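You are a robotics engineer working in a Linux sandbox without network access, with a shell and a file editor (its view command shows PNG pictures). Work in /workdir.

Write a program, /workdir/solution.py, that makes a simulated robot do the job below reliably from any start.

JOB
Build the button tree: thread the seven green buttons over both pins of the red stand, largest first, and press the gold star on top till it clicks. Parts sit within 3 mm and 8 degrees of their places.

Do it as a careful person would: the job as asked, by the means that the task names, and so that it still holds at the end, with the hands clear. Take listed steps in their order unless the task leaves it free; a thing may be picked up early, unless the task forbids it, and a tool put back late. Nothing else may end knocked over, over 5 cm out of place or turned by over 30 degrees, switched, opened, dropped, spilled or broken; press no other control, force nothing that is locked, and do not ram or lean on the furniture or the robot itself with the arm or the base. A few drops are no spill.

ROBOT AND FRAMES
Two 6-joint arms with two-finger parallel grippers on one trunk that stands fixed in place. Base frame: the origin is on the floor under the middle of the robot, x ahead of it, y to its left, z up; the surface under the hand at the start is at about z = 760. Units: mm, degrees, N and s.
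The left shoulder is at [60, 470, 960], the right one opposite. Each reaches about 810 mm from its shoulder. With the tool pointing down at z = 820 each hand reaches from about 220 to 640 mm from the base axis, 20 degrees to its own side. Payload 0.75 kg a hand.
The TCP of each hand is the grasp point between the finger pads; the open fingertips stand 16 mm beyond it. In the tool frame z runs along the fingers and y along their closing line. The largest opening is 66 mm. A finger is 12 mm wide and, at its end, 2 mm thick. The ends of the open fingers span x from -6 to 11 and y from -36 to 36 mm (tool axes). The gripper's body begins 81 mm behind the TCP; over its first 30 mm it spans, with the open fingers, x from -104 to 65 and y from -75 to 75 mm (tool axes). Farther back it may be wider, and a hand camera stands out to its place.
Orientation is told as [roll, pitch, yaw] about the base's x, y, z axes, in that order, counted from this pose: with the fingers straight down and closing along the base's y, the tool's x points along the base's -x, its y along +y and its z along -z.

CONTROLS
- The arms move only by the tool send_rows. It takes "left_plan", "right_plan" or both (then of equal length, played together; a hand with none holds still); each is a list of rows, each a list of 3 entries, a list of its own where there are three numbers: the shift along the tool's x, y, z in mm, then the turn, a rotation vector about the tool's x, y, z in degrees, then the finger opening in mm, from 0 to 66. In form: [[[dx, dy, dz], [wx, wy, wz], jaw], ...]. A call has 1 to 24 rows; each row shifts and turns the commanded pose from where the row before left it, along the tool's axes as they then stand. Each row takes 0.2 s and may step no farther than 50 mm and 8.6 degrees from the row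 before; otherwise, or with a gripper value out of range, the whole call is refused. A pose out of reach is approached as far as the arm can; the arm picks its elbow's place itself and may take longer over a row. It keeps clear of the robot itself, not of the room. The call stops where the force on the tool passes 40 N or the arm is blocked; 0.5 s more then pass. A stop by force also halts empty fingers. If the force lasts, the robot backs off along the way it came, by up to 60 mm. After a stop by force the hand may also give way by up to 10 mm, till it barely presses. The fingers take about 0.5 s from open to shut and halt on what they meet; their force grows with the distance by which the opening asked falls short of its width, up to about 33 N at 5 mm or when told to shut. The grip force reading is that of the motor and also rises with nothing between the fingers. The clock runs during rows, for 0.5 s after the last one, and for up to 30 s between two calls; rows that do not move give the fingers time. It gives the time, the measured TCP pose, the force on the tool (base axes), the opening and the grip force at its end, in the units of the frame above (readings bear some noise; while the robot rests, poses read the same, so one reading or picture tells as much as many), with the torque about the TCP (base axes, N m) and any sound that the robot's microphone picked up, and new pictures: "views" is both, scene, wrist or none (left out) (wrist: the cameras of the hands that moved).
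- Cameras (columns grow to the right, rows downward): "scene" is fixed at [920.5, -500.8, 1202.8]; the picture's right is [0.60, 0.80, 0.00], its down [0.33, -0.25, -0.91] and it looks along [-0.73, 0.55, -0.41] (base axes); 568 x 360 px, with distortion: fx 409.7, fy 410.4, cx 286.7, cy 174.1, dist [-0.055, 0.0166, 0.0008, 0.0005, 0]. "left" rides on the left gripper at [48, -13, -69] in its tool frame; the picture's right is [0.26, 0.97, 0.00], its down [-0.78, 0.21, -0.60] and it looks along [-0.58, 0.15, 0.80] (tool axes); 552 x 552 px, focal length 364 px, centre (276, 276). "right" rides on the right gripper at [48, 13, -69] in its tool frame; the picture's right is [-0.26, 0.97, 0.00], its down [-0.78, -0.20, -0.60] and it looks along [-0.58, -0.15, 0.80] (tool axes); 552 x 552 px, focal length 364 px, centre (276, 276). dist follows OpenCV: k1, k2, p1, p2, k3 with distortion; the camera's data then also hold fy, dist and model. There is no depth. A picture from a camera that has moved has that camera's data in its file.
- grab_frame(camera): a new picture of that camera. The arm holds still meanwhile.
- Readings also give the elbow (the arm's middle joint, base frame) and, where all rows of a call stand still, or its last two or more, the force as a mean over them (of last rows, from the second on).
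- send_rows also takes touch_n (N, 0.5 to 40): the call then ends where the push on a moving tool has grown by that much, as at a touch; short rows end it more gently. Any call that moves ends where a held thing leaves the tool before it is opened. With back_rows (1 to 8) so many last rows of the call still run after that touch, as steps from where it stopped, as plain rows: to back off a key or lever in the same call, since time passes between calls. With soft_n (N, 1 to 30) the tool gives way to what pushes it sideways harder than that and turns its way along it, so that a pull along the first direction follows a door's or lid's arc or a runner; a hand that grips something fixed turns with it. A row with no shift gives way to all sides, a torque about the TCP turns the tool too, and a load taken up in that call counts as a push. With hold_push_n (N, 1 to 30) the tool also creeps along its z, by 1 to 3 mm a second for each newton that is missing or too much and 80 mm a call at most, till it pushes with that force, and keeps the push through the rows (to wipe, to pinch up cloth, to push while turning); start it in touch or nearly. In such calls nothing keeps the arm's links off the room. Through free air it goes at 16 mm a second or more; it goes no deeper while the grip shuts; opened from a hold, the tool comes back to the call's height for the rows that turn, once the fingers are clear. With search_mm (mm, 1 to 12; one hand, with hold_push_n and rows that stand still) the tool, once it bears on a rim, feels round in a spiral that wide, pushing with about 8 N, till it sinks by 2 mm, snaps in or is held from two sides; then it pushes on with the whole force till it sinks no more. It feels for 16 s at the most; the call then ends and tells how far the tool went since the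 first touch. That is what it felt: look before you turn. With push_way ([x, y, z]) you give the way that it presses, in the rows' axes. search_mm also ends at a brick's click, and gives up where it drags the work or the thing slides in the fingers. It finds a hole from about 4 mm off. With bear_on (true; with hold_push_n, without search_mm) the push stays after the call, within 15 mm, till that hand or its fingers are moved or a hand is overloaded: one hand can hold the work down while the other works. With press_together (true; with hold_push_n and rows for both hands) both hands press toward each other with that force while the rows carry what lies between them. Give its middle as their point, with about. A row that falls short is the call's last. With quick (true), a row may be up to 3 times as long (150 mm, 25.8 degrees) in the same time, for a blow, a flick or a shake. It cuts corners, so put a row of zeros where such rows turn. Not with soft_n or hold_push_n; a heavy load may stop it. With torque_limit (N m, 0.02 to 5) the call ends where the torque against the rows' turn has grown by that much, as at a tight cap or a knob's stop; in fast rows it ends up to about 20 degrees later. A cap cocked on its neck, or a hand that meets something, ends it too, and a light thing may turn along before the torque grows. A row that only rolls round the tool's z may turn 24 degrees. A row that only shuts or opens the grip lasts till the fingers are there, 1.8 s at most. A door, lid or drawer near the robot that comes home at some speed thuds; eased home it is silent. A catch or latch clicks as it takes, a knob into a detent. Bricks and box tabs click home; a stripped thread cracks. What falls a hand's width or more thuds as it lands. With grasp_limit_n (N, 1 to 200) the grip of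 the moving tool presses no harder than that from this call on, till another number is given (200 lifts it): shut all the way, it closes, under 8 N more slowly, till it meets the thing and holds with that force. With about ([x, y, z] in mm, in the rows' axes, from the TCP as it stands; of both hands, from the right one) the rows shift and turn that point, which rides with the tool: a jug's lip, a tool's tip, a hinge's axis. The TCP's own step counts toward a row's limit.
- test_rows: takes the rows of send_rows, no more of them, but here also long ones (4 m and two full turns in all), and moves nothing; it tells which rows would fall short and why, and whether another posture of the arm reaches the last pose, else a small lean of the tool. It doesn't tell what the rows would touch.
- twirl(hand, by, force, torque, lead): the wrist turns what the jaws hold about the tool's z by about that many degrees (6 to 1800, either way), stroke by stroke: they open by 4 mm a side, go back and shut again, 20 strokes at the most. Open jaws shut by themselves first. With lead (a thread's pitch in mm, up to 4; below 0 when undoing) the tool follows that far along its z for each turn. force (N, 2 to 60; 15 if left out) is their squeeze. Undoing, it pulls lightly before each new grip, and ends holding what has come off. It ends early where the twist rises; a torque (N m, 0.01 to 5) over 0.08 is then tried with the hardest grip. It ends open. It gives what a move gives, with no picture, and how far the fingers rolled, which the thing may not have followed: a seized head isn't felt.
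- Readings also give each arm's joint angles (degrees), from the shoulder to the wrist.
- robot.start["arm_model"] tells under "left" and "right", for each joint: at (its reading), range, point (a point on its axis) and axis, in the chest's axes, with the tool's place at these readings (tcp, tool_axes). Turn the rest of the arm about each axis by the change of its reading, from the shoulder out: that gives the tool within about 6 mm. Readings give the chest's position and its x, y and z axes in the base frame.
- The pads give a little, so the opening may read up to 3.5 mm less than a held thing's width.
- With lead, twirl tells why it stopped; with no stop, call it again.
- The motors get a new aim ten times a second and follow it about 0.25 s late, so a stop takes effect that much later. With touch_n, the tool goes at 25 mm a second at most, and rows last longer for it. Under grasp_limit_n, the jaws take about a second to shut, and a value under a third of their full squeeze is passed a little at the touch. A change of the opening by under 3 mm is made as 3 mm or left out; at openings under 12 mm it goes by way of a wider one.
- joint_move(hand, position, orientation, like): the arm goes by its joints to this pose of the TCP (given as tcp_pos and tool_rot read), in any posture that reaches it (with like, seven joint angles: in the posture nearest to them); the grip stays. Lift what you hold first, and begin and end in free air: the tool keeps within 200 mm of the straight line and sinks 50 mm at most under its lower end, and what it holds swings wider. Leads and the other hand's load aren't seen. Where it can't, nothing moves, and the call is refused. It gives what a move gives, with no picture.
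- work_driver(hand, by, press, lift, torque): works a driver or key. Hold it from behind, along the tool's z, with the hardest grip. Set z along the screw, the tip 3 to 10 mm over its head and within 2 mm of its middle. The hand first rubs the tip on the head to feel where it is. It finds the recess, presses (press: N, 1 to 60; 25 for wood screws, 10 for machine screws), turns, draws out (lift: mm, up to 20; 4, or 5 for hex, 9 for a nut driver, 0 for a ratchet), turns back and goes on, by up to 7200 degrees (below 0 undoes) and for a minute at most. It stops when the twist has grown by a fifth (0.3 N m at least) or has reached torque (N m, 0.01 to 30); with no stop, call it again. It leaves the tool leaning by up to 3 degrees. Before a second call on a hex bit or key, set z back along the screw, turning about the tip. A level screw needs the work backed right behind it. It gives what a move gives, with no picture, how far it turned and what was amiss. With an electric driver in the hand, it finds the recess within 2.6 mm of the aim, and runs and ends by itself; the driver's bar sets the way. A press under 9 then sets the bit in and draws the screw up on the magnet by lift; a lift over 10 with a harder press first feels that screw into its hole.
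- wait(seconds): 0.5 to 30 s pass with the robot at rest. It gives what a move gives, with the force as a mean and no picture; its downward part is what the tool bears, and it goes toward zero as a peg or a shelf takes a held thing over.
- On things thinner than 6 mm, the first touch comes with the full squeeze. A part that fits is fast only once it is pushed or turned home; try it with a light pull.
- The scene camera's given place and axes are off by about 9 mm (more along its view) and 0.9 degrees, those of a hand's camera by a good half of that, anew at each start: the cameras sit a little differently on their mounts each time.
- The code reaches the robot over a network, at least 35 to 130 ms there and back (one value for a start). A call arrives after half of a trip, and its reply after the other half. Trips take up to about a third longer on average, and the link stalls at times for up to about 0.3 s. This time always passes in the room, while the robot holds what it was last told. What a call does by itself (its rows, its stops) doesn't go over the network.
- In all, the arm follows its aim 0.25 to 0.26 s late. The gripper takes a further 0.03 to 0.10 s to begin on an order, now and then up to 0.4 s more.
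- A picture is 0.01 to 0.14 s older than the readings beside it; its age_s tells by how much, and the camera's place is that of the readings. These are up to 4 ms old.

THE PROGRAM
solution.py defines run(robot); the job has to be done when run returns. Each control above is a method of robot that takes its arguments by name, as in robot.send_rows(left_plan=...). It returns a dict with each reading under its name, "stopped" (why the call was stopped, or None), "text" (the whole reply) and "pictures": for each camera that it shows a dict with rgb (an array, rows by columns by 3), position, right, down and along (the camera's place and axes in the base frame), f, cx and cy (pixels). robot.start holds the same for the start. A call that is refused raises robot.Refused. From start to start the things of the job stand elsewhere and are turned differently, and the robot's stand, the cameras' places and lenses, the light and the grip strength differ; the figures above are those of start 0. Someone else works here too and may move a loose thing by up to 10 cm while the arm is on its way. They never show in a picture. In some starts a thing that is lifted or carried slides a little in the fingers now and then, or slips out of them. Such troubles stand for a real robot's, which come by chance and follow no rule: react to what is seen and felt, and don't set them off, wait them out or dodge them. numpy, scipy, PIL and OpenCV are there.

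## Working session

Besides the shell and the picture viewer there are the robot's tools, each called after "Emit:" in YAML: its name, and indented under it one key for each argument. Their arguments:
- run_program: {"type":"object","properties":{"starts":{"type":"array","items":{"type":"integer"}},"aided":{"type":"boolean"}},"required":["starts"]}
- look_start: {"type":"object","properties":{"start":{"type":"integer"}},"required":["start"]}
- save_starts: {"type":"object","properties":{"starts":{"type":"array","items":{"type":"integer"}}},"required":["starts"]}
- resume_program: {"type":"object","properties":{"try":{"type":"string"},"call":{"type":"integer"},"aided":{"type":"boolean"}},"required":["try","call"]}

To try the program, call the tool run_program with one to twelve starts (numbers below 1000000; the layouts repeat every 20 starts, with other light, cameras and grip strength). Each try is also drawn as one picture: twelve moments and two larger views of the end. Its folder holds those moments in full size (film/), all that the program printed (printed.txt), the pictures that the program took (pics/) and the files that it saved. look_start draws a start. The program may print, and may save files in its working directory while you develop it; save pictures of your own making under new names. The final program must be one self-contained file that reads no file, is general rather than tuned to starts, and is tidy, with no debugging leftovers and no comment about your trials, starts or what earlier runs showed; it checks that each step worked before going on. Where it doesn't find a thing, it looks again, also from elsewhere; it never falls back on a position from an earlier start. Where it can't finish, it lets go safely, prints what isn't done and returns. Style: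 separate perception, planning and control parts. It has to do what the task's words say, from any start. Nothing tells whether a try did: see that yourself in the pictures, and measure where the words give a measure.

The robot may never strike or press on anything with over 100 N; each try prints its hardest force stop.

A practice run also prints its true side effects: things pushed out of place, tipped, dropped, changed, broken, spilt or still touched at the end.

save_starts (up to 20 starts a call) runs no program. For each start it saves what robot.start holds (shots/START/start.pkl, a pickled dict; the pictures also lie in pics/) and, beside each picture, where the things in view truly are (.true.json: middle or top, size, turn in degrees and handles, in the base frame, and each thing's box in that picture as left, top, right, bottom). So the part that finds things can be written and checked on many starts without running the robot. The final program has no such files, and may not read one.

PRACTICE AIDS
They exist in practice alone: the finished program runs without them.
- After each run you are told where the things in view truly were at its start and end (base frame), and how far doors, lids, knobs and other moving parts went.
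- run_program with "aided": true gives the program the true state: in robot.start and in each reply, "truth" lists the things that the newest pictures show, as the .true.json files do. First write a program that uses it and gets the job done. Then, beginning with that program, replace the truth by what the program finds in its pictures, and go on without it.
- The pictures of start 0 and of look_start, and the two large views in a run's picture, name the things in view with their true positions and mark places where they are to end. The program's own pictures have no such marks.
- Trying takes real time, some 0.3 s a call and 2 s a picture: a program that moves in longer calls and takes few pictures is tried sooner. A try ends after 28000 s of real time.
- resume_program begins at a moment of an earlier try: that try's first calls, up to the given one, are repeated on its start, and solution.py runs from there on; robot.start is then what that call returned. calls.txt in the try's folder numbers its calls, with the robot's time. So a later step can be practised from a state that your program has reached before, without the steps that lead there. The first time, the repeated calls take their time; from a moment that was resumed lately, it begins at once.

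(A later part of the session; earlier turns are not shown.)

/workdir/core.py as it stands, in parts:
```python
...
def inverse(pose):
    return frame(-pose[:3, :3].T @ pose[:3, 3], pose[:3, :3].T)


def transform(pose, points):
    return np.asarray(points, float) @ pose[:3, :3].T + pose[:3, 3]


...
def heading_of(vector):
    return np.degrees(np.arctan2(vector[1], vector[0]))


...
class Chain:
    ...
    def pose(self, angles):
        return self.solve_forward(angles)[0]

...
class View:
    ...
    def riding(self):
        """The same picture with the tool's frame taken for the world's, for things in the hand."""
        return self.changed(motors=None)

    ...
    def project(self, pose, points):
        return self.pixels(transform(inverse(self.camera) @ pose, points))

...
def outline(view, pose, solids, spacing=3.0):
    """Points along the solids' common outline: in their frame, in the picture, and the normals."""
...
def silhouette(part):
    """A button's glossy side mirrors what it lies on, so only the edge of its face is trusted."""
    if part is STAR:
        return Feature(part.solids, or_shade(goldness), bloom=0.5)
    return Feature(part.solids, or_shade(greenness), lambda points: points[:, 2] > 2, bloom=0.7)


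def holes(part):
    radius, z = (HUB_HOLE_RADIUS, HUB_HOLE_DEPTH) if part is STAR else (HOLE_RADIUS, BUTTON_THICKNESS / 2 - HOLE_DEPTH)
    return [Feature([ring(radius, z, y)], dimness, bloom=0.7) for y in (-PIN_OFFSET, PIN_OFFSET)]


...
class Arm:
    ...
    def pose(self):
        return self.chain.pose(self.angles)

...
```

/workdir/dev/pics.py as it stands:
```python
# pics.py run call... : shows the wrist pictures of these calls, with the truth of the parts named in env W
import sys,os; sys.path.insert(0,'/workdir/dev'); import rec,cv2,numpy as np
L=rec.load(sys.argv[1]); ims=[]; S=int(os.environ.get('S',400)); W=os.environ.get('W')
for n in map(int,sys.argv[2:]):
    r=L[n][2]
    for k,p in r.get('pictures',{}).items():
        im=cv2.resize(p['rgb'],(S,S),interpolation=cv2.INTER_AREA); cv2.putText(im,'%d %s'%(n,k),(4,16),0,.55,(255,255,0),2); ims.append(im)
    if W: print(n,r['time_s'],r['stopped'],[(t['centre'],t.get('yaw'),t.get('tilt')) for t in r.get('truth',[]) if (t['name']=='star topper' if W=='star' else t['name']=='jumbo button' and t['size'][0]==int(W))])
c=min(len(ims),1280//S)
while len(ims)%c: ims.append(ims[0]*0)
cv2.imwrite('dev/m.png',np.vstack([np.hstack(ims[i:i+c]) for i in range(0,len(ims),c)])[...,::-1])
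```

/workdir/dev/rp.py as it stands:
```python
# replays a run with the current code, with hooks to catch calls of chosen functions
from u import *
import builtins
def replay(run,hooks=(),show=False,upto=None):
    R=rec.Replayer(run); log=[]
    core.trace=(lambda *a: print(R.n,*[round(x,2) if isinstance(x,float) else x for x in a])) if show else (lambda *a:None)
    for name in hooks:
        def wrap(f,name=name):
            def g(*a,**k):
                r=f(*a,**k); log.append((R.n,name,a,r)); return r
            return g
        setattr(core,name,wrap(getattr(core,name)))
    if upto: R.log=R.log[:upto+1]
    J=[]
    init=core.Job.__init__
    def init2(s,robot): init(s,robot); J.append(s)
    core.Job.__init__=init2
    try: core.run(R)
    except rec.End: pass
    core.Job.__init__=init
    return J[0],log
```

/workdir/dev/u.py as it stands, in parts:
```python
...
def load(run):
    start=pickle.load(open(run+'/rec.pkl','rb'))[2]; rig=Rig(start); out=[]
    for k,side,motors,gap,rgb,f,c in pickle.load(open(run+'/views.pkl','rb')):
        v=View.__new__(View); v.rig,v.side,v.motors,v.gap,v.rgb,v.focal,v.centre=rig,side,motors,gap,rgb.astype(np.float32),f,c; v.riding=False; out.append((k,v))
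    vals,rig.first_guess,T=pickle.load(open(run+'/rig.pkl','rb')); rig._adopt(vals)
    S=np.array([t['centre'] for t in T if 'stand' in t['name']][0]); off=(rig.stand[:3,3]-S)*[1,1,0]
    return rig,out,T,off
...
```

View /workdir/runs/014_start18/film.png

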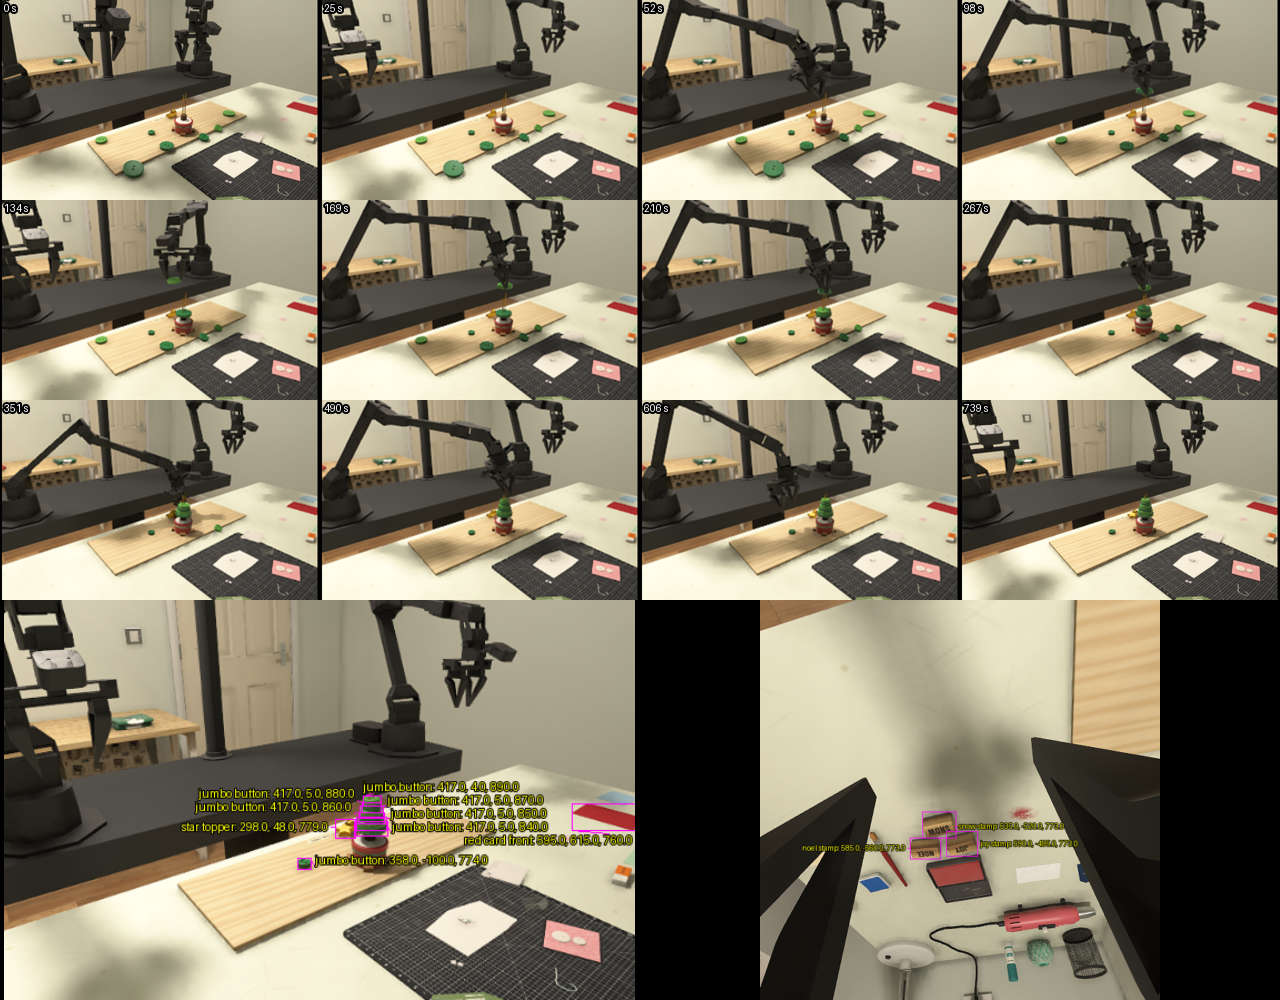

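```bash
cd /workdir; python3 - <<'EOF'
import sys; sys.path.insert(0,'/workdir/dev'); import rec,numpy as np
L=rec.load('runs/014_start18'); last={}
for n,(a,k,r) in enumerate(L):
    for t in r.get('truth',[]):
        if t['name'] in('tree stand','button tree board'):
            v=(tuple(t['centre'][:2]),t['yaw'],t['tilt'])
            if last.get(t['name'])!=v: print(n,t['name'],v,end=' | '); last[t['name']]=v
print()
for n in list(range(203,252)):
    r=L[n][2]
    tr=[(t['centre'],t['yaw'],t['tilt']) for t in r.get('truth',[]) if (t['name']=='jumbo button' and t['size'][0]==30)]
    print(n,r['right_tcp_pos'],r['right_force'],r['right_finger_gap'],tr)
print([l for l in L[244][2]['text'].splitlines() if not l.startswith(('left','right','chest'))], L[244][1])
EOF
awk '$1>=95 && $1<=150' runs/014_start18/trace.txt | cut -c1-150; grep -E "^(24[3-9]|25[0-8])" runs/014_start18/trace.txt; S=426 python3 dev/pics.py runs/014_start18 206 210 217 238 245 246
```

```text
0 tree stand ((415.0, 0.0), -90.0, 0) | 0 button tree board ((375.0, 0.0), -90.0, 0) | 38 tree stand ((415.0, -1.0), -90.0, 1) | 39 tree stand ((415.0, 0.0), -90.0, 0) | 75 tree stand ((415.0, -1.0), -90.0, 0) | 76 tree stand ((415.0, 0.0), -90.0, 0) | 96 tree stand ((415.0, -1.0), -90.0, 0) | 100 tree stand ((415.0, 0.0), -90.0, 0) | 101 tree stand ((415.0, 0.0), -89.0, 0) | 107 tree stand ((414.0, -1.0), -89.0, 0) | 108 tree stand ((414.0, -1.0), -88.0, 0) | 114 tree stand ((415.0, -1.0), -86.0, 0) | 115 tree stand ((416.0, -1.0), -83.0, 0) | 116 tree stand ((415.0, -1.0), -82.0, 1) | 117 tree stand ((416.0, 0.0), -82.0, 0) | 133 tree stand ((414.0, -2.0), -82.0, 1) | 134 tree stand ((414.0, -1.0), -83.0, 1) | 135 tree stand ((414.0, -2.0), -83.0, 0) | 136 tree stand ((415.0, -1.0), -83.0, 0) | 171 tree stand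 ((414.0, -2.0), -83.0, 1) | 174 tree stand ((415.0, -1.0), -83.0, 0) | 194 button tree board ((375.0, 2.0), -90.0, 0) | 194 tree stand ((414.0, 0.0), -83.0, 0) | 209 tree stand ((415.0, 1.0), -83.0, 0) | 210 tree stand ((414.0, 0.0), -83.0, 0) | 216 tree stand ((415.0, 1.0), -83.0, 0) | 217 tree stand ((414.0, 0.0), -83.0, 0) | 223 tree stand ((415.0, 1.0), -83.0, 0) | 224 tree stand ((414.0, 0.0), -83.0, 0) | 227 tree stand ((414.0, 1.0), -83.0, 0) | 228 tree stand ((414.0, 0.0), -83.0, 0) | 232 tree stand ((414.0, 1.0), -83.0, 0) | 233 tree stand ((414.0, 0.0), -83.0, 0) | 237 tree stand ((415.0, 1.0), -83.0, 0) | 238 tree stand ((414.0, 1.0), -83.0, 0) | 241 tree stand ((415.0, 1.0), -83.0, 0) | 242 tree stand ((417.0, 4.0), -83.0, 3) | 243 tree stand ((418.0, 4.0), -83.0, 4) | 244 tree stand ((415.0, 1.0), -83.0, 0) | 247 button tree board ((375.0, 3.0), -90.0, 0) | 247 tree stand ((416.0, 2.0), -83.0, 0) | 265 button tree board ((379.0, 5.0), -90.0, 0) | 265 tree stand ((419.0, 4.0), -83.0, 0) | 266 button tree board ((377.0, 5.0), -90.0, 0) | 266 tree stand ((417.0, 4.0), -83.0, 0) | 
203 [289.4, -45.3, 784.3] [-0.7, -4.7, 3.1] 28.5 [([295.0, -58.0, 774.0], -59.0, 0)]
204 [289.1, -46.4, 816.7] [-1.5, -1.6, -4.5] 28.5 [([295.0, -59.0, 806.0], -59.0, 0)]
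205 [372.5, -2.9, 962.5] [9.5, 16.3, 1.8] 28.5 [([373.0, -15.0, 948.0], 55.0, 14)]
206 [410.5, 7.2, 963.5] [2.1, 3.4, 3.1] 28.5 [([415.0, -4.0, 947.0], 95.0, 0)]
207 [406.7, 9.7, 953.8] [2.2, 1.7, 3.9] 28.5 [([411.0, -2.0, 937.0], 96.0, 0)]
208 [408.8, 8.5, 945.4] [1.6, 2.0, 3.8] 28.5 [([413.0, -3.0, 929.0], 96.0, 0)]
209 [409.5, 8.2, 936.4] [-2.2, -2.3, 9.1] 28.5 [([414.0, -3.0, 920.0], 96.0, 0)]
210 [407.5, 8.9, 961.4] [0.2, -2.3, -6.0] 28.5 [([412.0, -2.0, 945.0], 96.0, 0)]
211 [410.5, 7.9, 953.1] [2.9, 2.3, 4.2] 28.5 [([415.0, -3.0, 936.0], 96.0, 0)]
212 [408.2, 9.1, 947.1] [1.3, 1.6, 3.9] 28.5 [([413.0, -2.0, 931.0], 96.0, 0)]
213 [410.9, 7.1, 943.2] [-7.2, -8.1, -2.2] 28.5 [([415.0, -4.0, 927.0], 96.0, 0)]
214 [408.0, 8.4, 944.3] [0.0, -1.8, -6.4] 28.5 [([412.0, -3.0, 928.0], 96.0, 0)]
215 [412.3, 6.8, 948.2] [10.3, 14.5, 1.2] 28.5 [([417.0, -4.0, 931.0], 96.0, 1)]
216 [412.2, 6.7, 936.0] [-8.9, -11.3, 6.5] 28.5 [([416.0, -4.0, 920.0], 96.0, 1)]
217 [409.4, 8.7, 963.0] [0.9, -0.2, -4.0] 28.5 [([414.0, -2.0, 946.0], 96.0, 0)]
218 [411.5, 6.4, 955.9] [9.6, 13.3, 1.5] 28.5 [([416.0, -5.0, 939.0], 96.0, 0)]
219 [408.6, 8.0, 947.0] [1.1, 2.2, 4.3] 28.5 [([413.0, -3.0, 930.0], 97.0, 1)]
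220 [407.2, 7.6, 943.6] [-9.3, -13.2, -2.2] 28.5 [([412.0, -3.0, 927.0], 97.0, 0)]
221 [408.1, 9.1, 946.7] [5.7, 6.2, -2.2] 28.5 [([412.0, -2.0, 930.0], 96.0, 1)]
222 [408.2, 9.3, 946.7] [-0.9, -2.0, 2.1] 28.5 [([413.0, -1.0, 930.0], 97.0, 1)]
223 [408.4, 8.9, 936.1] [-9.3, -11.7, 4.4] 28.5 [([412.0, -2.0, 920.0], 97.0, 1)]
224 [407.6, 7.2, 961.8] [-0.1, -1.0, -5.6] 28.5 [([412.0, -4.0, 945.0], 97.0, 0)]
225 [409.4, 8.8, 955.9] [2.0, 3.2, 4.1] 28.5 [([414.0, -2.0, 939.0], 96.0, 0)]
226 [409.7, 9.5, 946.6] [1.3, 1.8, 4.1] 28.5 [([414.0, -2.0, 930.0], 96.0, 0)]
227 [408.6, 9.8, 935.9] [-8.1, -10.4, 5.6] 28.5 [([413.0, -2.0, 920.0], 97.0, 1)]
228 [408.4, 9.3, 962.2] [-1.0, -0.7, -5.5] 28.5 [([412.0, -2.0, 946.0], 97.0, 0)]
229 [408.5, 9.0, 953.1] [12.8, 14.4, 2.3] 28.5 [([413.0, -2.0, 936.0], 97.0, 0)]
230 [407.9, 8.4, 947.3] [11.1, 13.7, 1.3] 28.5 [([412.0, -3.0, 931.0], 97.0, 0)]
231 [407.7, 8.1, 945.8] [12.0, 13.7, 0.2] 28.5 [([412.0, -3.0, 929.0], 97.0, 0)]
232 [407.1, 7.5, 936.1] [-8.5, -11.0, 5.4] 28.5 [([411.0, -4.0, 920.0], 97.0, 0)]
233 [405.9, 7.9, 963.6] [-0.5, -1.2, -5.4] 28.5 [([410.0, -3.0, 947.0], 97.0, 0)]
234 [411.9, 6.5, 956.6] [2.3, 1.9, 4.0] 28.5 [([416.0, -5.0, 940.0], 97.0, 1)]
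235 [408.8, 9.1, 946.4] [2.3, 3.1, 4.0] 28.5 [([413.0, -2.0, 930.0], 97.0, 0)]
236 [409.6, 7.1, 946.1] [6.9, 8.7, 0.5] 28.5 [([414.0, -4.0, 930.0], 97.0, 0)]
237 [411.5, 6.5, 936.0] [-6.5, -8.2, 6.8] 28.5 [([415.0, -5.0, 920.0], 96.0, 1)]
238 [408.4, 8.3, 961.7] [-0.1, -1.3, -5.8] 28.5 [([413.0, -3.0, 945.0], 97.0, 0)]
239 [408.3, 11.2, 955.5] [2.5, 2.5, 3.5] 28.5 [([413.0, 0.0, 939.0], 97.0, 0)]
240 [407.8, 10.9, 946.8] [2.0, 1.9, 4.1] 28.5 [([412.0, 0.0, 930.0], 97.0, 1)]
241 [407.2, 10.5, 935.9] [-9.1, -11.2, 6.2] 28.5 [([411.0, -1.0, 920.0], 98.0, 1)]
242 [411.8, 15.5, 937.3] [3.3, 6.4, 18.5] 28.5 [([416.0, 5.0, 920.0], 97.0, 3)]
243 [413.5, 14.7, 934.8] [0.3, 2.1, 19.3] 28.5 [([418.0, 4.0, 919.0], 98.0, 14)]
244 [414.4, 15.5, 936.0] [-4.0, -4.4, -1.3] 43.7 [([415.0, 1.0, 890.0], 97.0, 0)]
245 [414.0, 3.8, 911.5] [9.7, 13.4, -0.9] 43.7 [([415.0, 1.0, 890.0], 97.0, 0)]
246 [291.4, -52.9, 786.5] [1.9, 1.5, 8.6] 43.7 [([415.0, 1.0, 890.0], 98.0, 0)]
247 [296.1, -47.9, 787.8] [-4.9, -8.8, 7.3] 43.7 [([416.0, 2.0, 890.0], 98.0, 0)]
248 [297.3, -44.6, 790.5] [-5.0, -6.7, 0.2] 43.7 [([416.0, 2.0, 890.0], 98.0, 0)]
249 [297.3, -45.7, 790.8] [-1.0, -2.6, -5.3] 43.7 [([416.0, 2.0, 890.0], 98.0, 0)]
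250 [299.3, -41.9, 787.7] [-5.7, -9.8, 9.9] 44.0 [([416.0, 2.0, 890.0], 98.0, 0)]
251 [296.3, -43.1, 787.1] [6.0, 5.6, -3.7] 43.7 [([416.0, 2.0, 890.0], 98.0, 0)]
['time_s: 489.6'] {'right_plan': [[[0, 0, 0], [0, 0, 0], 44.0], [[0, 0, 0], [0, 0, 0], 44.0], [[0, 0, 0], [0, 0, 0], 44.0]]}
95   dip 0 [ 1.9 -0.9  2. ] [ 2.2 -0.4 -1.6 -0.   0.4 -0.1] [-3.4 -1.9  9. ]
96   hold [-0.1 -0.   0.2 -0.9 -0.1 -2.4]
96   pins [-0.  -0.1 -0.1 -0.  -0.   0.1]
100   dip 1 [-0.7 -0.7 -0.1] [ 1.3  0.4 -2.5 -0.4  0.2 -0.1] [ -7.5 -11.6   3.2]
101   hold [ 0.2 -0.1  0.1 -1.1  0.1 -2. ]
101   pins [-0.5 -0.1 -0.1 -0.  -0.   0.6]
107   dip 2 [ 1.7 -1.5 -1.1] [ 1.1 -0.6 -2.8 -0.3  0.3 -0.1] [-3.7 -2.2  7.8]
108   hold [-0.1  0.2  0.2 -0.5 -0.3 -3.4]
108   pins [-0.5 -0.4  0.  -0.  -0.   0.9]
114   dip 3 [ 0.1 -1.  -1.4] [ 1.8  0.3 -5.  -0.8  0.6 -0. ] [-8.  -8.9  3.1]
116   down [1.7 0.3 1.6] [ 1.1 -0.2  3.1]
118   seated [ 1.2 -0.5  1.1  0.7 -0.9  0.8]
121 pick 40 right direct 1.0 [-0.   0.5  1.5  0.4 -0.1 -0.4]
126   grip [ 0.9  0.1 -0.9  0.3  0.2  0.2] 38.9
127   hold [-0.1  0.1  0.4  0.  -1.   0.1]
129   pins [-0.5 -0.5  0.6  0.  -0.   0.6]
133   dip 0 [-0.2  0.1 -0.5] [ -1.   -1.8 -10.7  -1.1   0.7  -0. ] [0.7 0.1 2.8]
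135   down [-0.1 -1.   2.6] [2.6 1.2 2.3]
137   seated [ 0.2 -0.5  0.7  0.2 -1.9 -0.3]
140 pick 35 left relay 1.0 [-0.5  0.2  0.  -0.4  0.4 -0.1]
145   grip [-0.4 -0.1  1.6  0.2 -0.  -0.1] 33.7
146   hold [-0.7  0.1 -0.5  0.3 -0.   0.3]
243   down [ 5.5  6.7 22.7] [ 0.3  2.1 19.3]
244 SETBACK the right arm was stopped (out of reach)
258 pick 30 right direct 0.55 [ 0.3  1.9 -1.5  0.   0.1 -0.1]
```

View /workdir/dev/m.png

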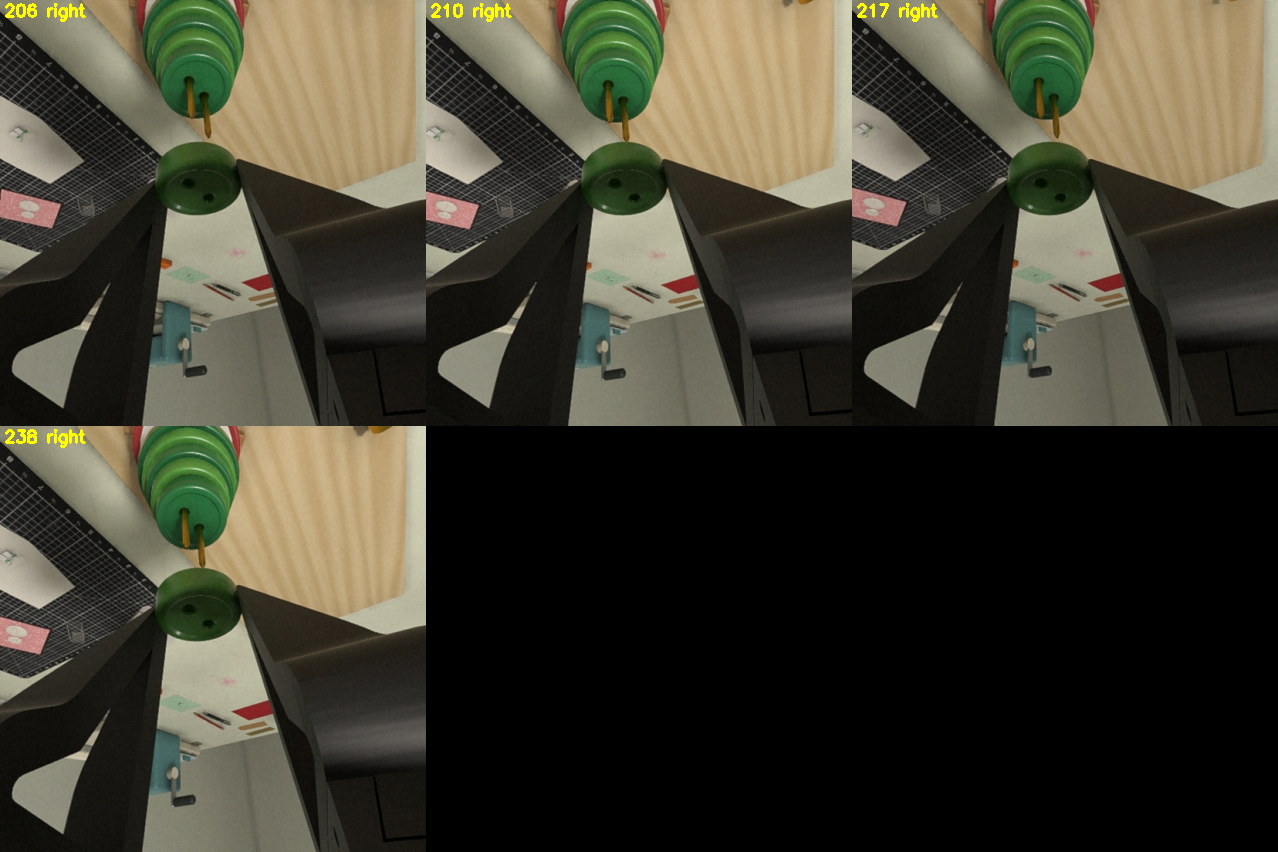

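```bash
cd /workdir; python3 - <<'EOF'
import sys; sys.path.insert(0,'/workdir/dev'); import rec,numpy as np
L=rec.load('runs/014_start18'); last={}
for n in (243,244,245): print(n,L[n][2]['stopped'],[l for l in L[n][2]['text'].splitlines() if not l.startswith(('left_','right_','chest'))])
print([k for k in L[244][2]])
for n in list(range(84,119)):
    r=L[n][2]
    tr=[(t['centre'],t['yaw'],t['tilt']) for t in r.get('truth',[]) if (t['name']=='jumbo button' and t['size'][0]==46) or t['name']=='tree stand']
    print(n,r['right_tcp_pos'],r['right_tool_rot'],r['right_finger_gap'],tr)
EOF
awk '$1<=100' runs/014_start18/trace.txt | cut -c1-150
```

```text
243 None ['time_s: 487.8', "right joints allow a turn about the tool's z of: [200.0, -150.0]"]
244 None ['time_s: 489.6', "right hand out of reach, approached as far as the arm can: row 1 (row 1: the arm can't take that pose from this posture; short by 0.0 mm and 5.0 degrees)", "right joints allow a turn about the tool's z of: [200.0, -150.0]"]
245 None ['time_s: 490.6', "right joints allow a turn about the tool's z of: [200.0, -150.0]"]
['stopped', 'text', 'time_s', 'left_tcp_pos', 'left_tool_rot', 'left_force', 'left_mean force', 'left_ft_torque', 'left_finger_gap', 'left_grip_force', 'left_joint angles', 'left_elbow', 'right_tcp_pos', 'right_tool_rot', 'right_force', 'right_mean force', 'right_ft_torque', 'right_finger_gap', 'right_grip_force', 'right_joint angles', 'right_elbow', 'right hand out of reach, approached as far as the arm can', "right joints allow a turn about the tool's z of", 'chest position', 'chest axes', 'truth', 'pictures']
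84 [460.8, -109.3, 799.7] [-2.1, -16.5, 152.7] 59.6 [([463.0, -117.0, 774.0], -161.0, 0), ([415.0, 0.0, 842.0], -90.0, 0)]
85 [461.9, -108.9, 787.3] [-2.3, -16.4, 152.7] 59.6 [([463.0, -117.0, 774.0], -161.0, 0), ([415.0, 0.0, 842.0], -90.0, 0)]
86 [461.8, -109.3, 786.3] [-2.2, -16.4, 152.7] 59.6 [([463.0, -117.0, 774.0], -161.0, 0), ([415.0, 0.0, 842.0], -90.0, 0)]
87 [461.4, -109.7, 786.0] [-2.0, -16.5, 152.5] 44.4 [([463.0, -117.0, 774.0], -161.0, 0), ([415.0, 0.0, 842.0], -90.0, 0)]
88 [460.4, -109.8, 817.9] [-1.6, -16.9, 152.4] 44.4 [([462.0, -117.0, 806.0], -161.0, 0), ([415.0, 0.0, 842.0], -90.0, 0)]
89 [406.3, 10.0, 965.2] [-3.6, -24.0, 68.4] 44.4 [([411.0, -1.0, 946.0], 114.0, 2), ([415.0, 0.0, 842.0], -90.0, 0)]
90 [408.9, 8.8, 950.9] [-3.3, -24.2, 64.7] 44.4 [([414.0, -2.0, 931.0], 110.0, 2), ([415.0, 0.0, 842.0], -90.0, 0)]
91 [409.0, 9.4, 943.4] [-3.6, -24.7, 64.8] 44.4 [([415.0, -1.0, 923.0], 110.0, 2), ([415.0, 0.0, 842.0], -90.0, 0)]
92 [408.9, 9.2, 941.1] [-3.4, -24.0, 64.9] 44.4 [([414.0, -2.0, 921.0], 110.0, 2), ([415.0, 0.0, 842.0], -90.0, 0)]
93 [408.2, 10.5, 943.1] [-3.5, -24.2, 65.0] 44.4 [([414.0, 0.0, 923.0], 110.0, 2), ([415.0, 0.0, 842.0], -90.0, 0)]
94 [410.8, 9.1, 946.3] [-3.4, -24.6, 64.7] 44.4 [([417.0, -2.0, 926.0], 110.0, 2), ([415.0, 0.0, 842.0], -90.0, 0)]
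95 [411.2, 9.8, 936.5] [-3.1, -24.2, 64.6] 44.4 [([417.0, -1.0, 917.0], 110.0, 2), ([415.0, 0.0, 842.0], -90.0, 0)]
96 [408.4, 10.5, 962.7] [-3.5, -24.3, 64.7] 44.4 [([414.0, 0.0, 943.0], 110.0, 2), ([415.0, -1.0, 842.0], -90.0, 0)]
97 [408.8, 10.0, 951.3] [-3.1, -24.7, 62.3] 44.4 [([414.0, -1.0, 931.0], 108.0, 2), ([415.0, -1.0, 842.0], -90.0, 0)]
98 [408.2, 9.7, 947.1] [-3.2, -24.6, 62.4] 44.4 [([414.0, -1.0, 927.0], 108.0, 2), ([415.0, -1.0, 842.0], -90.0, 0)]
99 [408.0, 9.5, 944.3] [-3.2, -24.3, 62.4] 44.4 [([414.0, -2.0, 924.0], 108.0, 2), ([415.0, -1.0, 842.0], -90.0, 0)]
100 [409.9, 10.7, 935.8] [-3.2, -24.1, 62.3] 44.4 [([416.0, 0.0, 916.0], 108.0, 2), ([415.0, 0.0, 842.0], -90.0, 0)]
101 [408.5, 9.3, 962.5] [-3.4, -24.3, 62.4] 44.4 [([414.0, -2.0, 942.0], 108.0, 2), ([415.0, 0.0, 842.0], -89.0, 0)]
102 [409.4, 9.4, 953.6] [-3.2, -24.9, 60.8] 44.4 [([415.0, -1.0, 933.0], 106.0, 2), ([415.0, 0.0, 842.0], -89.0, 0)]
103 [408.0, 10.6, 946.7] [-3.4, -25.0, 60.9] 44.4 [([414.0, -1.0, 926.0], 106.0, 2), ([415.0, 0.0, 842.0], -89.0, 0)]
104 [409.3, 8.4, 943.1] [-3.4, -24.6, 60.7] 44.4 [([415.0, -3.0, 923.0], 106.0, 2), ([415.0, 0.0, 842.0], -89.0, 0)]
105 [408.2, 9.3, 943.4] [-3.6, -24.6, 60.8] 44.4 [([414.0, -2.0, 923.0], 106.0, 2), ([415.0, 0.0, 842.0], -89.0, 0)]
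106 [409.7, 8.2, 943.5] [-3.5, -24.7, 60.8] 44.4 [([416.0, -3.0, 923.0], 106.0, 2), ([415.0, 0.0, 842.0], -89.0, 0)]
107 [409.1, 10.0, 935.7] [-3.1, -24.3, 60.6] 44.4 [([415.0, -1.0, 916.0], 106.0, 2), ([414.0, -1.0, 842.0], -89.0, 0)]
108 [407.1, 9.4, 959.7] [-3.3, -24.3, 61.0] 44.4 [([413.0, -2.0, 940.0], 106.0, 2), ([414.0, -1.0, 842.0], -88.0, 0)]
109 [407.8, 10.5, 953.3] [-2.4, -24.7, 58.0] 44.4 [([414.0, -1.0, 933.0], 104.0, 2), ([414.0, -1.0, 842.0], -88.0, 0)]
110 [408.8, 10.3, 945.9] [-2.3, -24.7, 58.0] 44.4 [([414.0, -1.0, 926.0], 104.0, 2), ([414.0, -1.0, 842.0], -88.0, 0)]
111 [409.2, 10.3, 944.8] [-2.3, -24.7, 58.0] 44.4 [([415.0, -1.0, 925.0], 104.0, 2), ([414.0, -1.0, 842.0], -88.0, 0)]
112 [406.8, 11.5, 942.4] [-2.3, -24.6, 58.2] 44.4 [([412.0, 0.0, 922.0], 104.0, 1), ([414.0, -1.0, 842.0], -88.0, 0)]
113 [408.4, 9.7, 943.3] [-2.4, -24.5, 58.1] 44.4 [([414.0, -1.0, 923.0], 104.0, 1), ([414.0, -1.0, 842.0], -88.0, 0)]
114 [409.6, 10.4, 933.5] [-2.2, -23.6, 58.0] 44.4 [([415.0, -1.0, 914.0], 104.0, 1), ([415.0, -1.0, 842.0], -86.0, 0)]
115 [409.2, 10.3, 882.6] [-2.3, -24.9, 58.3] 44.4 [([415.0, -1.0, 862.0], 103.0, 1), ([416.0, -1.0, 842.0], -83.0, 0)]
116 [408.8, 10.6, 881.3] [-2.3, -24.8, 58.3] 44.4 [([415.0, -1.0, 861.0], 104.0, 1), ([415.0, -1.0, 842.0], -82.0, 1)]
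117 [406.0, 11.2, 879.4] [-2.3, -24.5, 58.6] 60.3 [([416.0, 0.0, 860.0], 102.0, 0), ([416.0, 0.0, 842.0], -82.0, 0)]
118 [396.7, -4.6, 932.5] [-2.5, -24.6, 58.7] 60.3 [([416.0, 0.0, 860.0], 102.0, 0), ([416.0, 0.0, 842.0], -82.0, 0)]
23 calibrated 0.97 [412.7  -6.4 769.1] -1.48
27 pick 58 right direct 0.99 [ 0.5  1.  -1.   0.5  0.1  1. ]
30   grip [ 0.3  1.   0.3  0.2 -0.1  0.1] 56.6
31   hold [-0.2 -0.  -0.6  1.1  0.2  1. ]
32   pins [-0.3  0.3 -0.  -0.  -0.   0. ]
38   dip 0 [ 2.3 -2.1  0.9] [  1.3  -3.  -13.5  -1.6   1.1   0.1] [ -8.8 -12.   -2.5]
40   down [-0.3 -0.2 -0.2] [2.7 2.8 4.6]
42   seated [-0.6 -0.2 -0.5 -0.2 -0.1  0.4]
47 pick 52 left relay 1.0 [ 0.5  0.6  1.2 -0.1 -0.6  0. ]
50   grip [0.7 0.1 0.  0.1 0.2 0.2] 50.3
51   hold [ 0.   0.1  0.4  0.3 -0.3  0.2]
62 pick 52 right direct 0.97 [-0.  -0.1 -0.3 -0.3  0.4  1.6]
67   grip [0.7 0.3 0.1 0.2 0.1 0.1] 50.7
68   hold [-0.3  0.   0.1  0.6 -0.4  1. ]
69   pins [-0.4 -0.1 -0.  -0.  -0.   0.5]
75   dip 0 [ 0.6 -1.3 -0.2] [  0.8  -1.5 -10.4  -1.    1.   -0.4] [-5.1 -5.9  0.7]
77   down [-0.2 -0.4  0.3] [10.  12.2 -0.8]
79   seated [-0.5 -0.7 -0.4  0.7 -0.5  0.1]
82 pick 46 right direct 0.78 [  0.5   0.5   0.7  -0.1  -0.2 -25.8]
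87   grip [ 0.7  0.6  0.8  0.1 -0.1  0.1] 44.4
88   hold [-0.6 -0.3 -0.  -1.9  0.6 -2.1]
89   hold [-0.3 -0.1  0.2 -1.5  0.  -3. ]
89   pins [ 0.3 -0.2  0.  -0.  -0.  -0. ]
95   dip 0 [ 1.9 -0.9  2. ] [ 2.2 -0.4 -1.6 -0.   0.4 -0.1] [-3.4 -1.9  9. ]
96   hold [-0.1 -0.   0.2 -0.9 -0.1 -2.4]
96   pins [-0.  -0.1 -0.1 -0.  -0.   0.1]
100   dip 1 [-0.7 -0.7 -0.1] [ 1.3  0.4 -2.5 -0.4  0.2 -0.1] [ -7.5 -11.6   3.2]
```

```bash
cd /workdir; cat dev/u.py | head -40; cat > dev/t30.py <<'EOF'
from rp import *
import sys
job,log=replay('runs/014_start18',hooks=('refine','in_hand','locate'),upto=96)
ims=[]
for n,name,a,r in log:
    if n in (81,82,88,89) and (name!='refine' or n==82):
        views=a[0] if name!='in_hand' else [a[0].riding()]; part=a[1]; pose=r.pose if name=='refine' else r
        print(n,name,core.heading_of(pose[:3,1]), r.quality if name=='refine' else '')
        for v in views:
            c=v.project(pose,np.zeros(3)); h=int(v.focal*28/core.transform(core.inverse(v.camera)@pose,np.zeros(3))[2]); S=420
            M=np.array([[S/2/h,0,S/2-S/2/h*c[0]],[0,S/2/h,S/2-S/2/h*c[1]]])
            im=cv2.warpAffine(np.uint8(255*(v.rgb/255)**0.6),M,(S,S),flags=cv2.INTER_CUBIC)
            for f in [core.silhouette(part),*core.holes(part)]:
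                for p in core.outline(v,pose,f.solids)[1]: cv2.circle(im,tuple(np.int32(M@np.r_[p,1])),1,(255,0,255),-1)
            cv2.putText(im,'%d %s'%(n,name),(4,16),0,.55,(255,255,0),2); ims.append(im)
while len(ims)%3: ims.append(ims[0]*0)
cv2.imwrite('dev/m.png',np.vstack([np.hstack(ims[i:i+3]) for i in range(0,len(ims),3)])[...,::-1])
EOF
PYTHONPATH=dev:. python3 dev/t30.py
```

```text
import sys,pickle,time,glob; sys.path[:0]=['/workdir','/workdir/dev']
from core import *; import rec,core
np.set_printoptions(precision=2,suppress=True,linewidth=170)
def load(run):
    start=pickle.load(open(run+'/rec.pkl','rb'))[2]; rig=Rig(start); out=[]
    for k,side,motors,gap,rgb,f,c in pickle.load(open(run+'/views.pkl','rb')):
        v=View.__new__(View); v.rig,v.side,v.motors,v.gap,v.rgb,v.focal,v.centre=rig,side,motors,gap,rgb.astype(np.float32),f,c; v.riding=False; out.append((k,v))
    vals,rig.first_guess,T=pickle.load(open(run+'/rig.pkl','rb')); rig._adopt(vals)
    S=np.array([t['centre'] for t in T if 'stand' in t['name']][0]); off=(rig.stand[:3,3]-S)*[1,1,0]
    return rig,out,T,off
def crop(v,c,half,size=300,bodies=(),pts=()):
    c=np.round(c); im=cv2.getRectSubPix(np.ascontiguousarray(v.rgb),(2*half,2*half),(float(c[0])+.5,float(c[1])+.5)); k=size/2/half
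    im=cv2.resize(np.clip(im,0,255).astype(np.uint8),(size,size),interpolation=cv2.INTER_CUBIC)
    P=[outline(v,pose,solids)[1] for pose,solids in bodies]+list(pts)
    for px in P:
        for p in px: cv2.circle(im,tuple(np.round((p-c-.5+half)*k-.5).astype(int)),1,(255,0,255),-1)
    return im
def sheet(ims,cols,name='dev/m.png'):
    ims=list(ims)
    while len(ims)%cols: ims.append(ims[0]*0)
    cv2.imwrite(name,np.vstack([np.hstack(ims[i:i+cols]) for i in range(0,len(ims),cols)])[...,::-1])
def cases(run,name):
    start,values,first,out=pickle.load(open(run+'/cases.pkl','rb')); rig=Rig(start); rig.first_guess=first; rig._adopt(values)
    for d in out:
        if d['name']==name:
            d['view']=View(rig,d['side'],d['motors'],d['gap'],d['pic']); d['part']=[p for p in PARTS if p.width==d.get('width',PARTS[d.get('stacked',0)].width)][0]; yield dTraceback (most recent call last):
  File "/workdir/dev/t30.py", line 1, in <module>
    from rp import *
  File "/workdir/dev/rp.py", line 2, in <module>
    from u import *
  File "/workdir/dev/u.py", line 2, in <module>
    from core import *; import rec,core
    ^^^^^^^^^^^^^^^^^^
  File "/workdir/core.py", line 15, in <module>
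    import cv2
ModuleNotFoundError: No module named 'cv2'
```

View /workdir/dev/m.png

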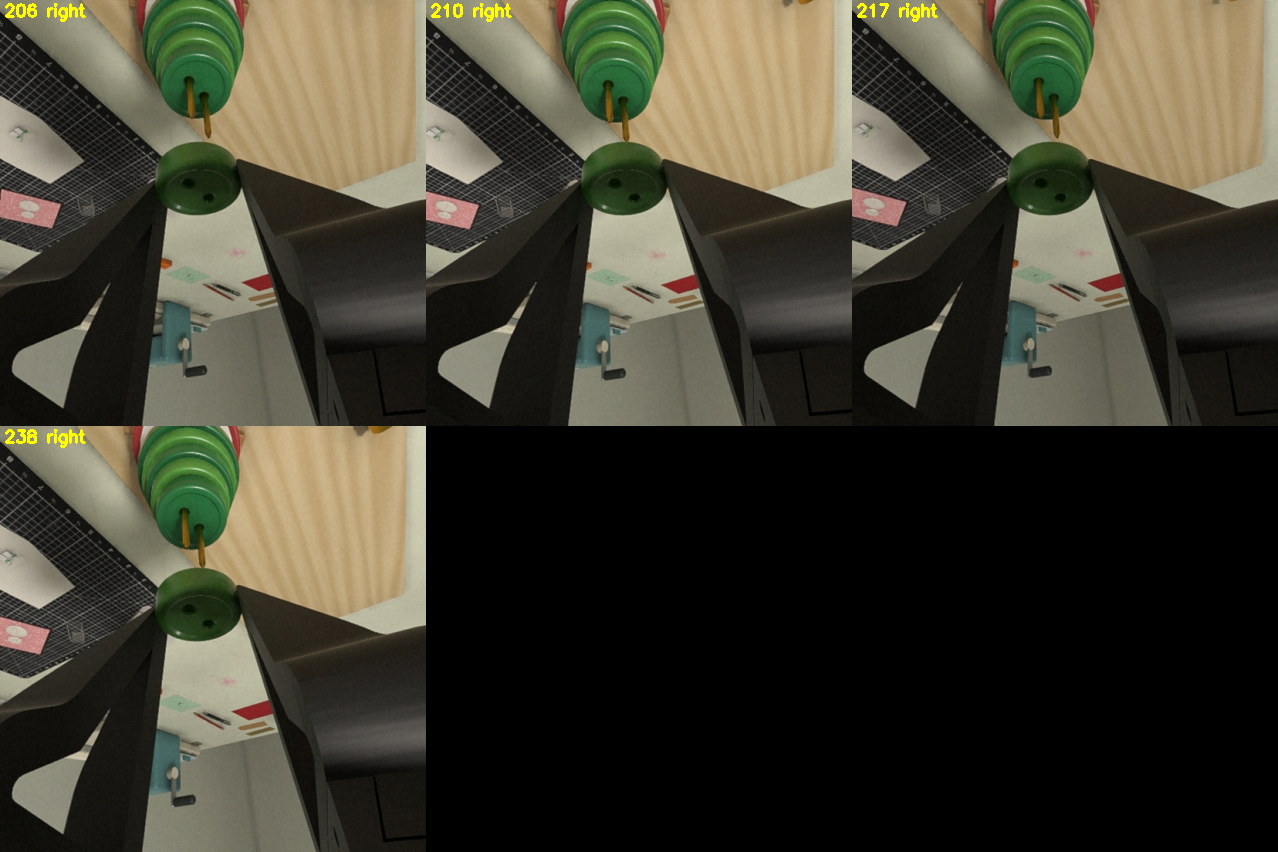

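```bash
cd /workdir; python3 dev/t30.py
```

```text
81 locate 17.528800502815578 
82 refine -8.237733139661145 0.7788461538461539
88 in_hand -23.306943301199762 
89 in_hand -26.726436501076858 
```

View /workdir/dev/m.png

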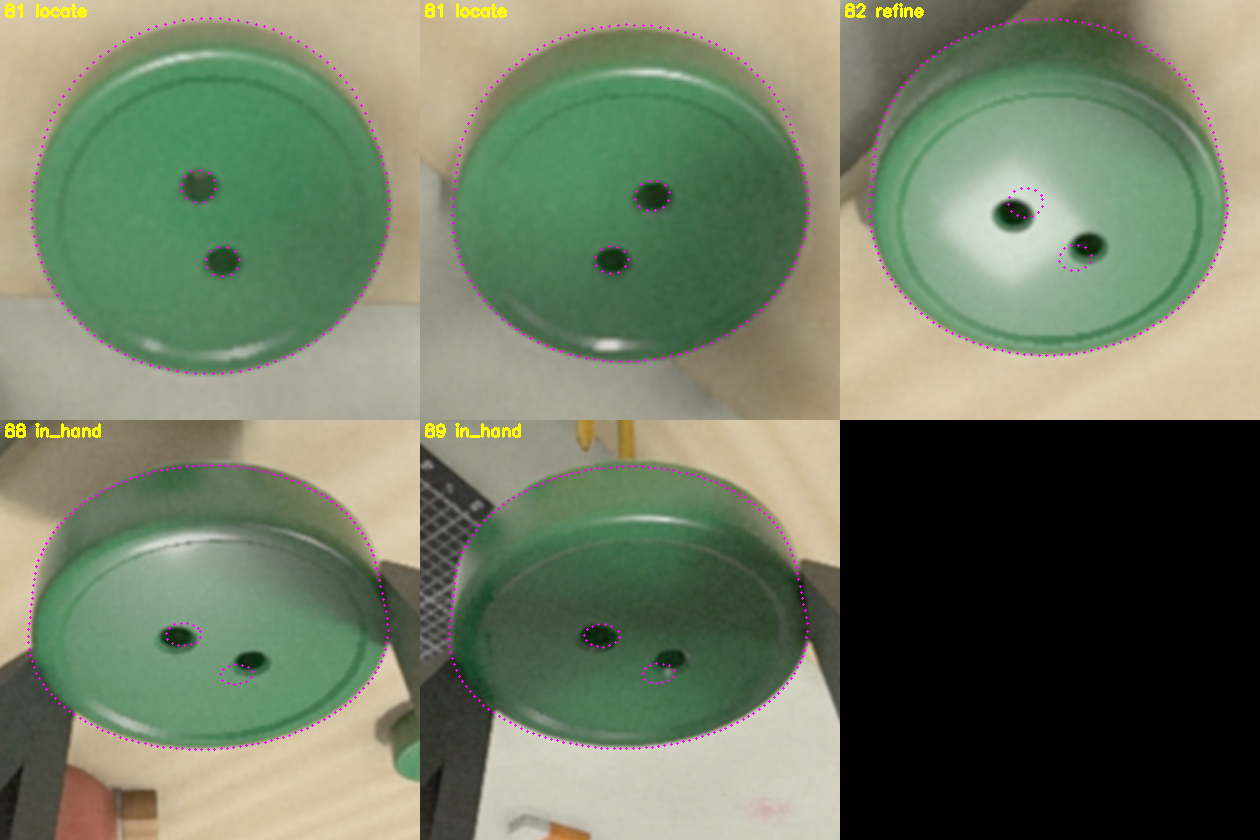

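```bash
cd /workdir; cat dev/t21.py; echo ------; cat dev/t26.py; du -sh runs; df -h /workdir | tail -1; free -m
```

```text
# collects all in_hand / sight_pins / seated calls of runs into dev/cases_<run>.pkl
from rp import *
import os,copy
for run in sys.argv[1:]:
    import importlib; importlib.reload(core)
    J,log=replay(run,['in_hand','sight_pins','seated'])
    L=rec.load(run); out=[]
    for n,name,a,r in log:
        v=a[0]; d=dict(n=n,name=name,side=v.side,motors=v.motors,gap=v.gap,pic=L[n][2]['pictures'][v.side],r=r,truth=L[n][2].get('truth'))
        if name=='sight_pins': d.update(stand=a[1],stacked=a[2],load=a[3][0])
        else: d.update(width=a[1].width,pose=a[2])
        out.append(d)
    pickle.dump((L[0][2],J.rig.values,J.rig.first_guess,out),open(run+'/cases.pkl','wb'))
------
from u import *
core.trace=lambda *a:None; ims=[]
for a in sys.argv[1:]:
    run,n=a.split(':'); run=glob.glob('runs/'+run)[0]
    for h in cases(run,'in_hand'):
        if h['n']==int(n):
            p=h['part']; P=shifted(h['pose'],[0,-h['pose'][1,3],0]); r=in_hand(h['view'],p,P); v=h['view'].riding(); R=P if r is None else r
            s=match([v],p,P,marks([v],p,P),[.5,.5,.5,1,1,2],(8,5,3,2.5),[v.hidden()])
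            t=[t for t in h['truth'] or [] if (t['name']=='star topper' if p is STAR else t['name']=='jumbo button' and t['size'][0]==p.width)]
            W=h['view'].tool@R
            print(a,'lean',np.degrees(np.arccos(-P[2,2])).round(),'tight q',round(s.quality,2),difference(s.pose,P),'final',difference(R,P),'old',None if h['r'] is None else difference(h['r'],P),'tilt %.1f yaw %.1f'%(slope_of(W),heading_of(W[:3,1])),[(x['tilt'],x['yaw']) for x in t])
            ims.append(crop(v,v.project(R,[p.middle])[0],int(60+p.width*1.2),320,[(R,p.solids)]+[(R,x.solids) for x in holes(p)]))
sheet(ims,4)
4.3G	runs
/dev/vda        252G  5.9G   76G   8% /
               total        used        free      shared  buff/cache   available
Mem:            3984         374        3266          13         573        3610
Swap:              0           0           0
```

```bash
cd /workdir; ls runs/014_start18 runs/012_start0 | head -50
```

```text
runs/012_start0:
calls.txt
cases.pkl
ck_102.pkl
ck_131.pkl
ck_166.pkl
ck_184.pkl
ck_23.pkl
ck_39.pkl
ck_63.pkl
ck_82.pkl
film
film.png
pics
printed.txt
rec.pkl
solution.py
trace.txt

runs/014_start18:
calls.txt
ck_118.pkl
ck_137.pkl
ck_175.pkl
ck_23.pkl
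ck_42.pkl
ck_79.pkl
film
film.png
pics
printed.txt
rec.pkl
solution.py
trace.txt
```

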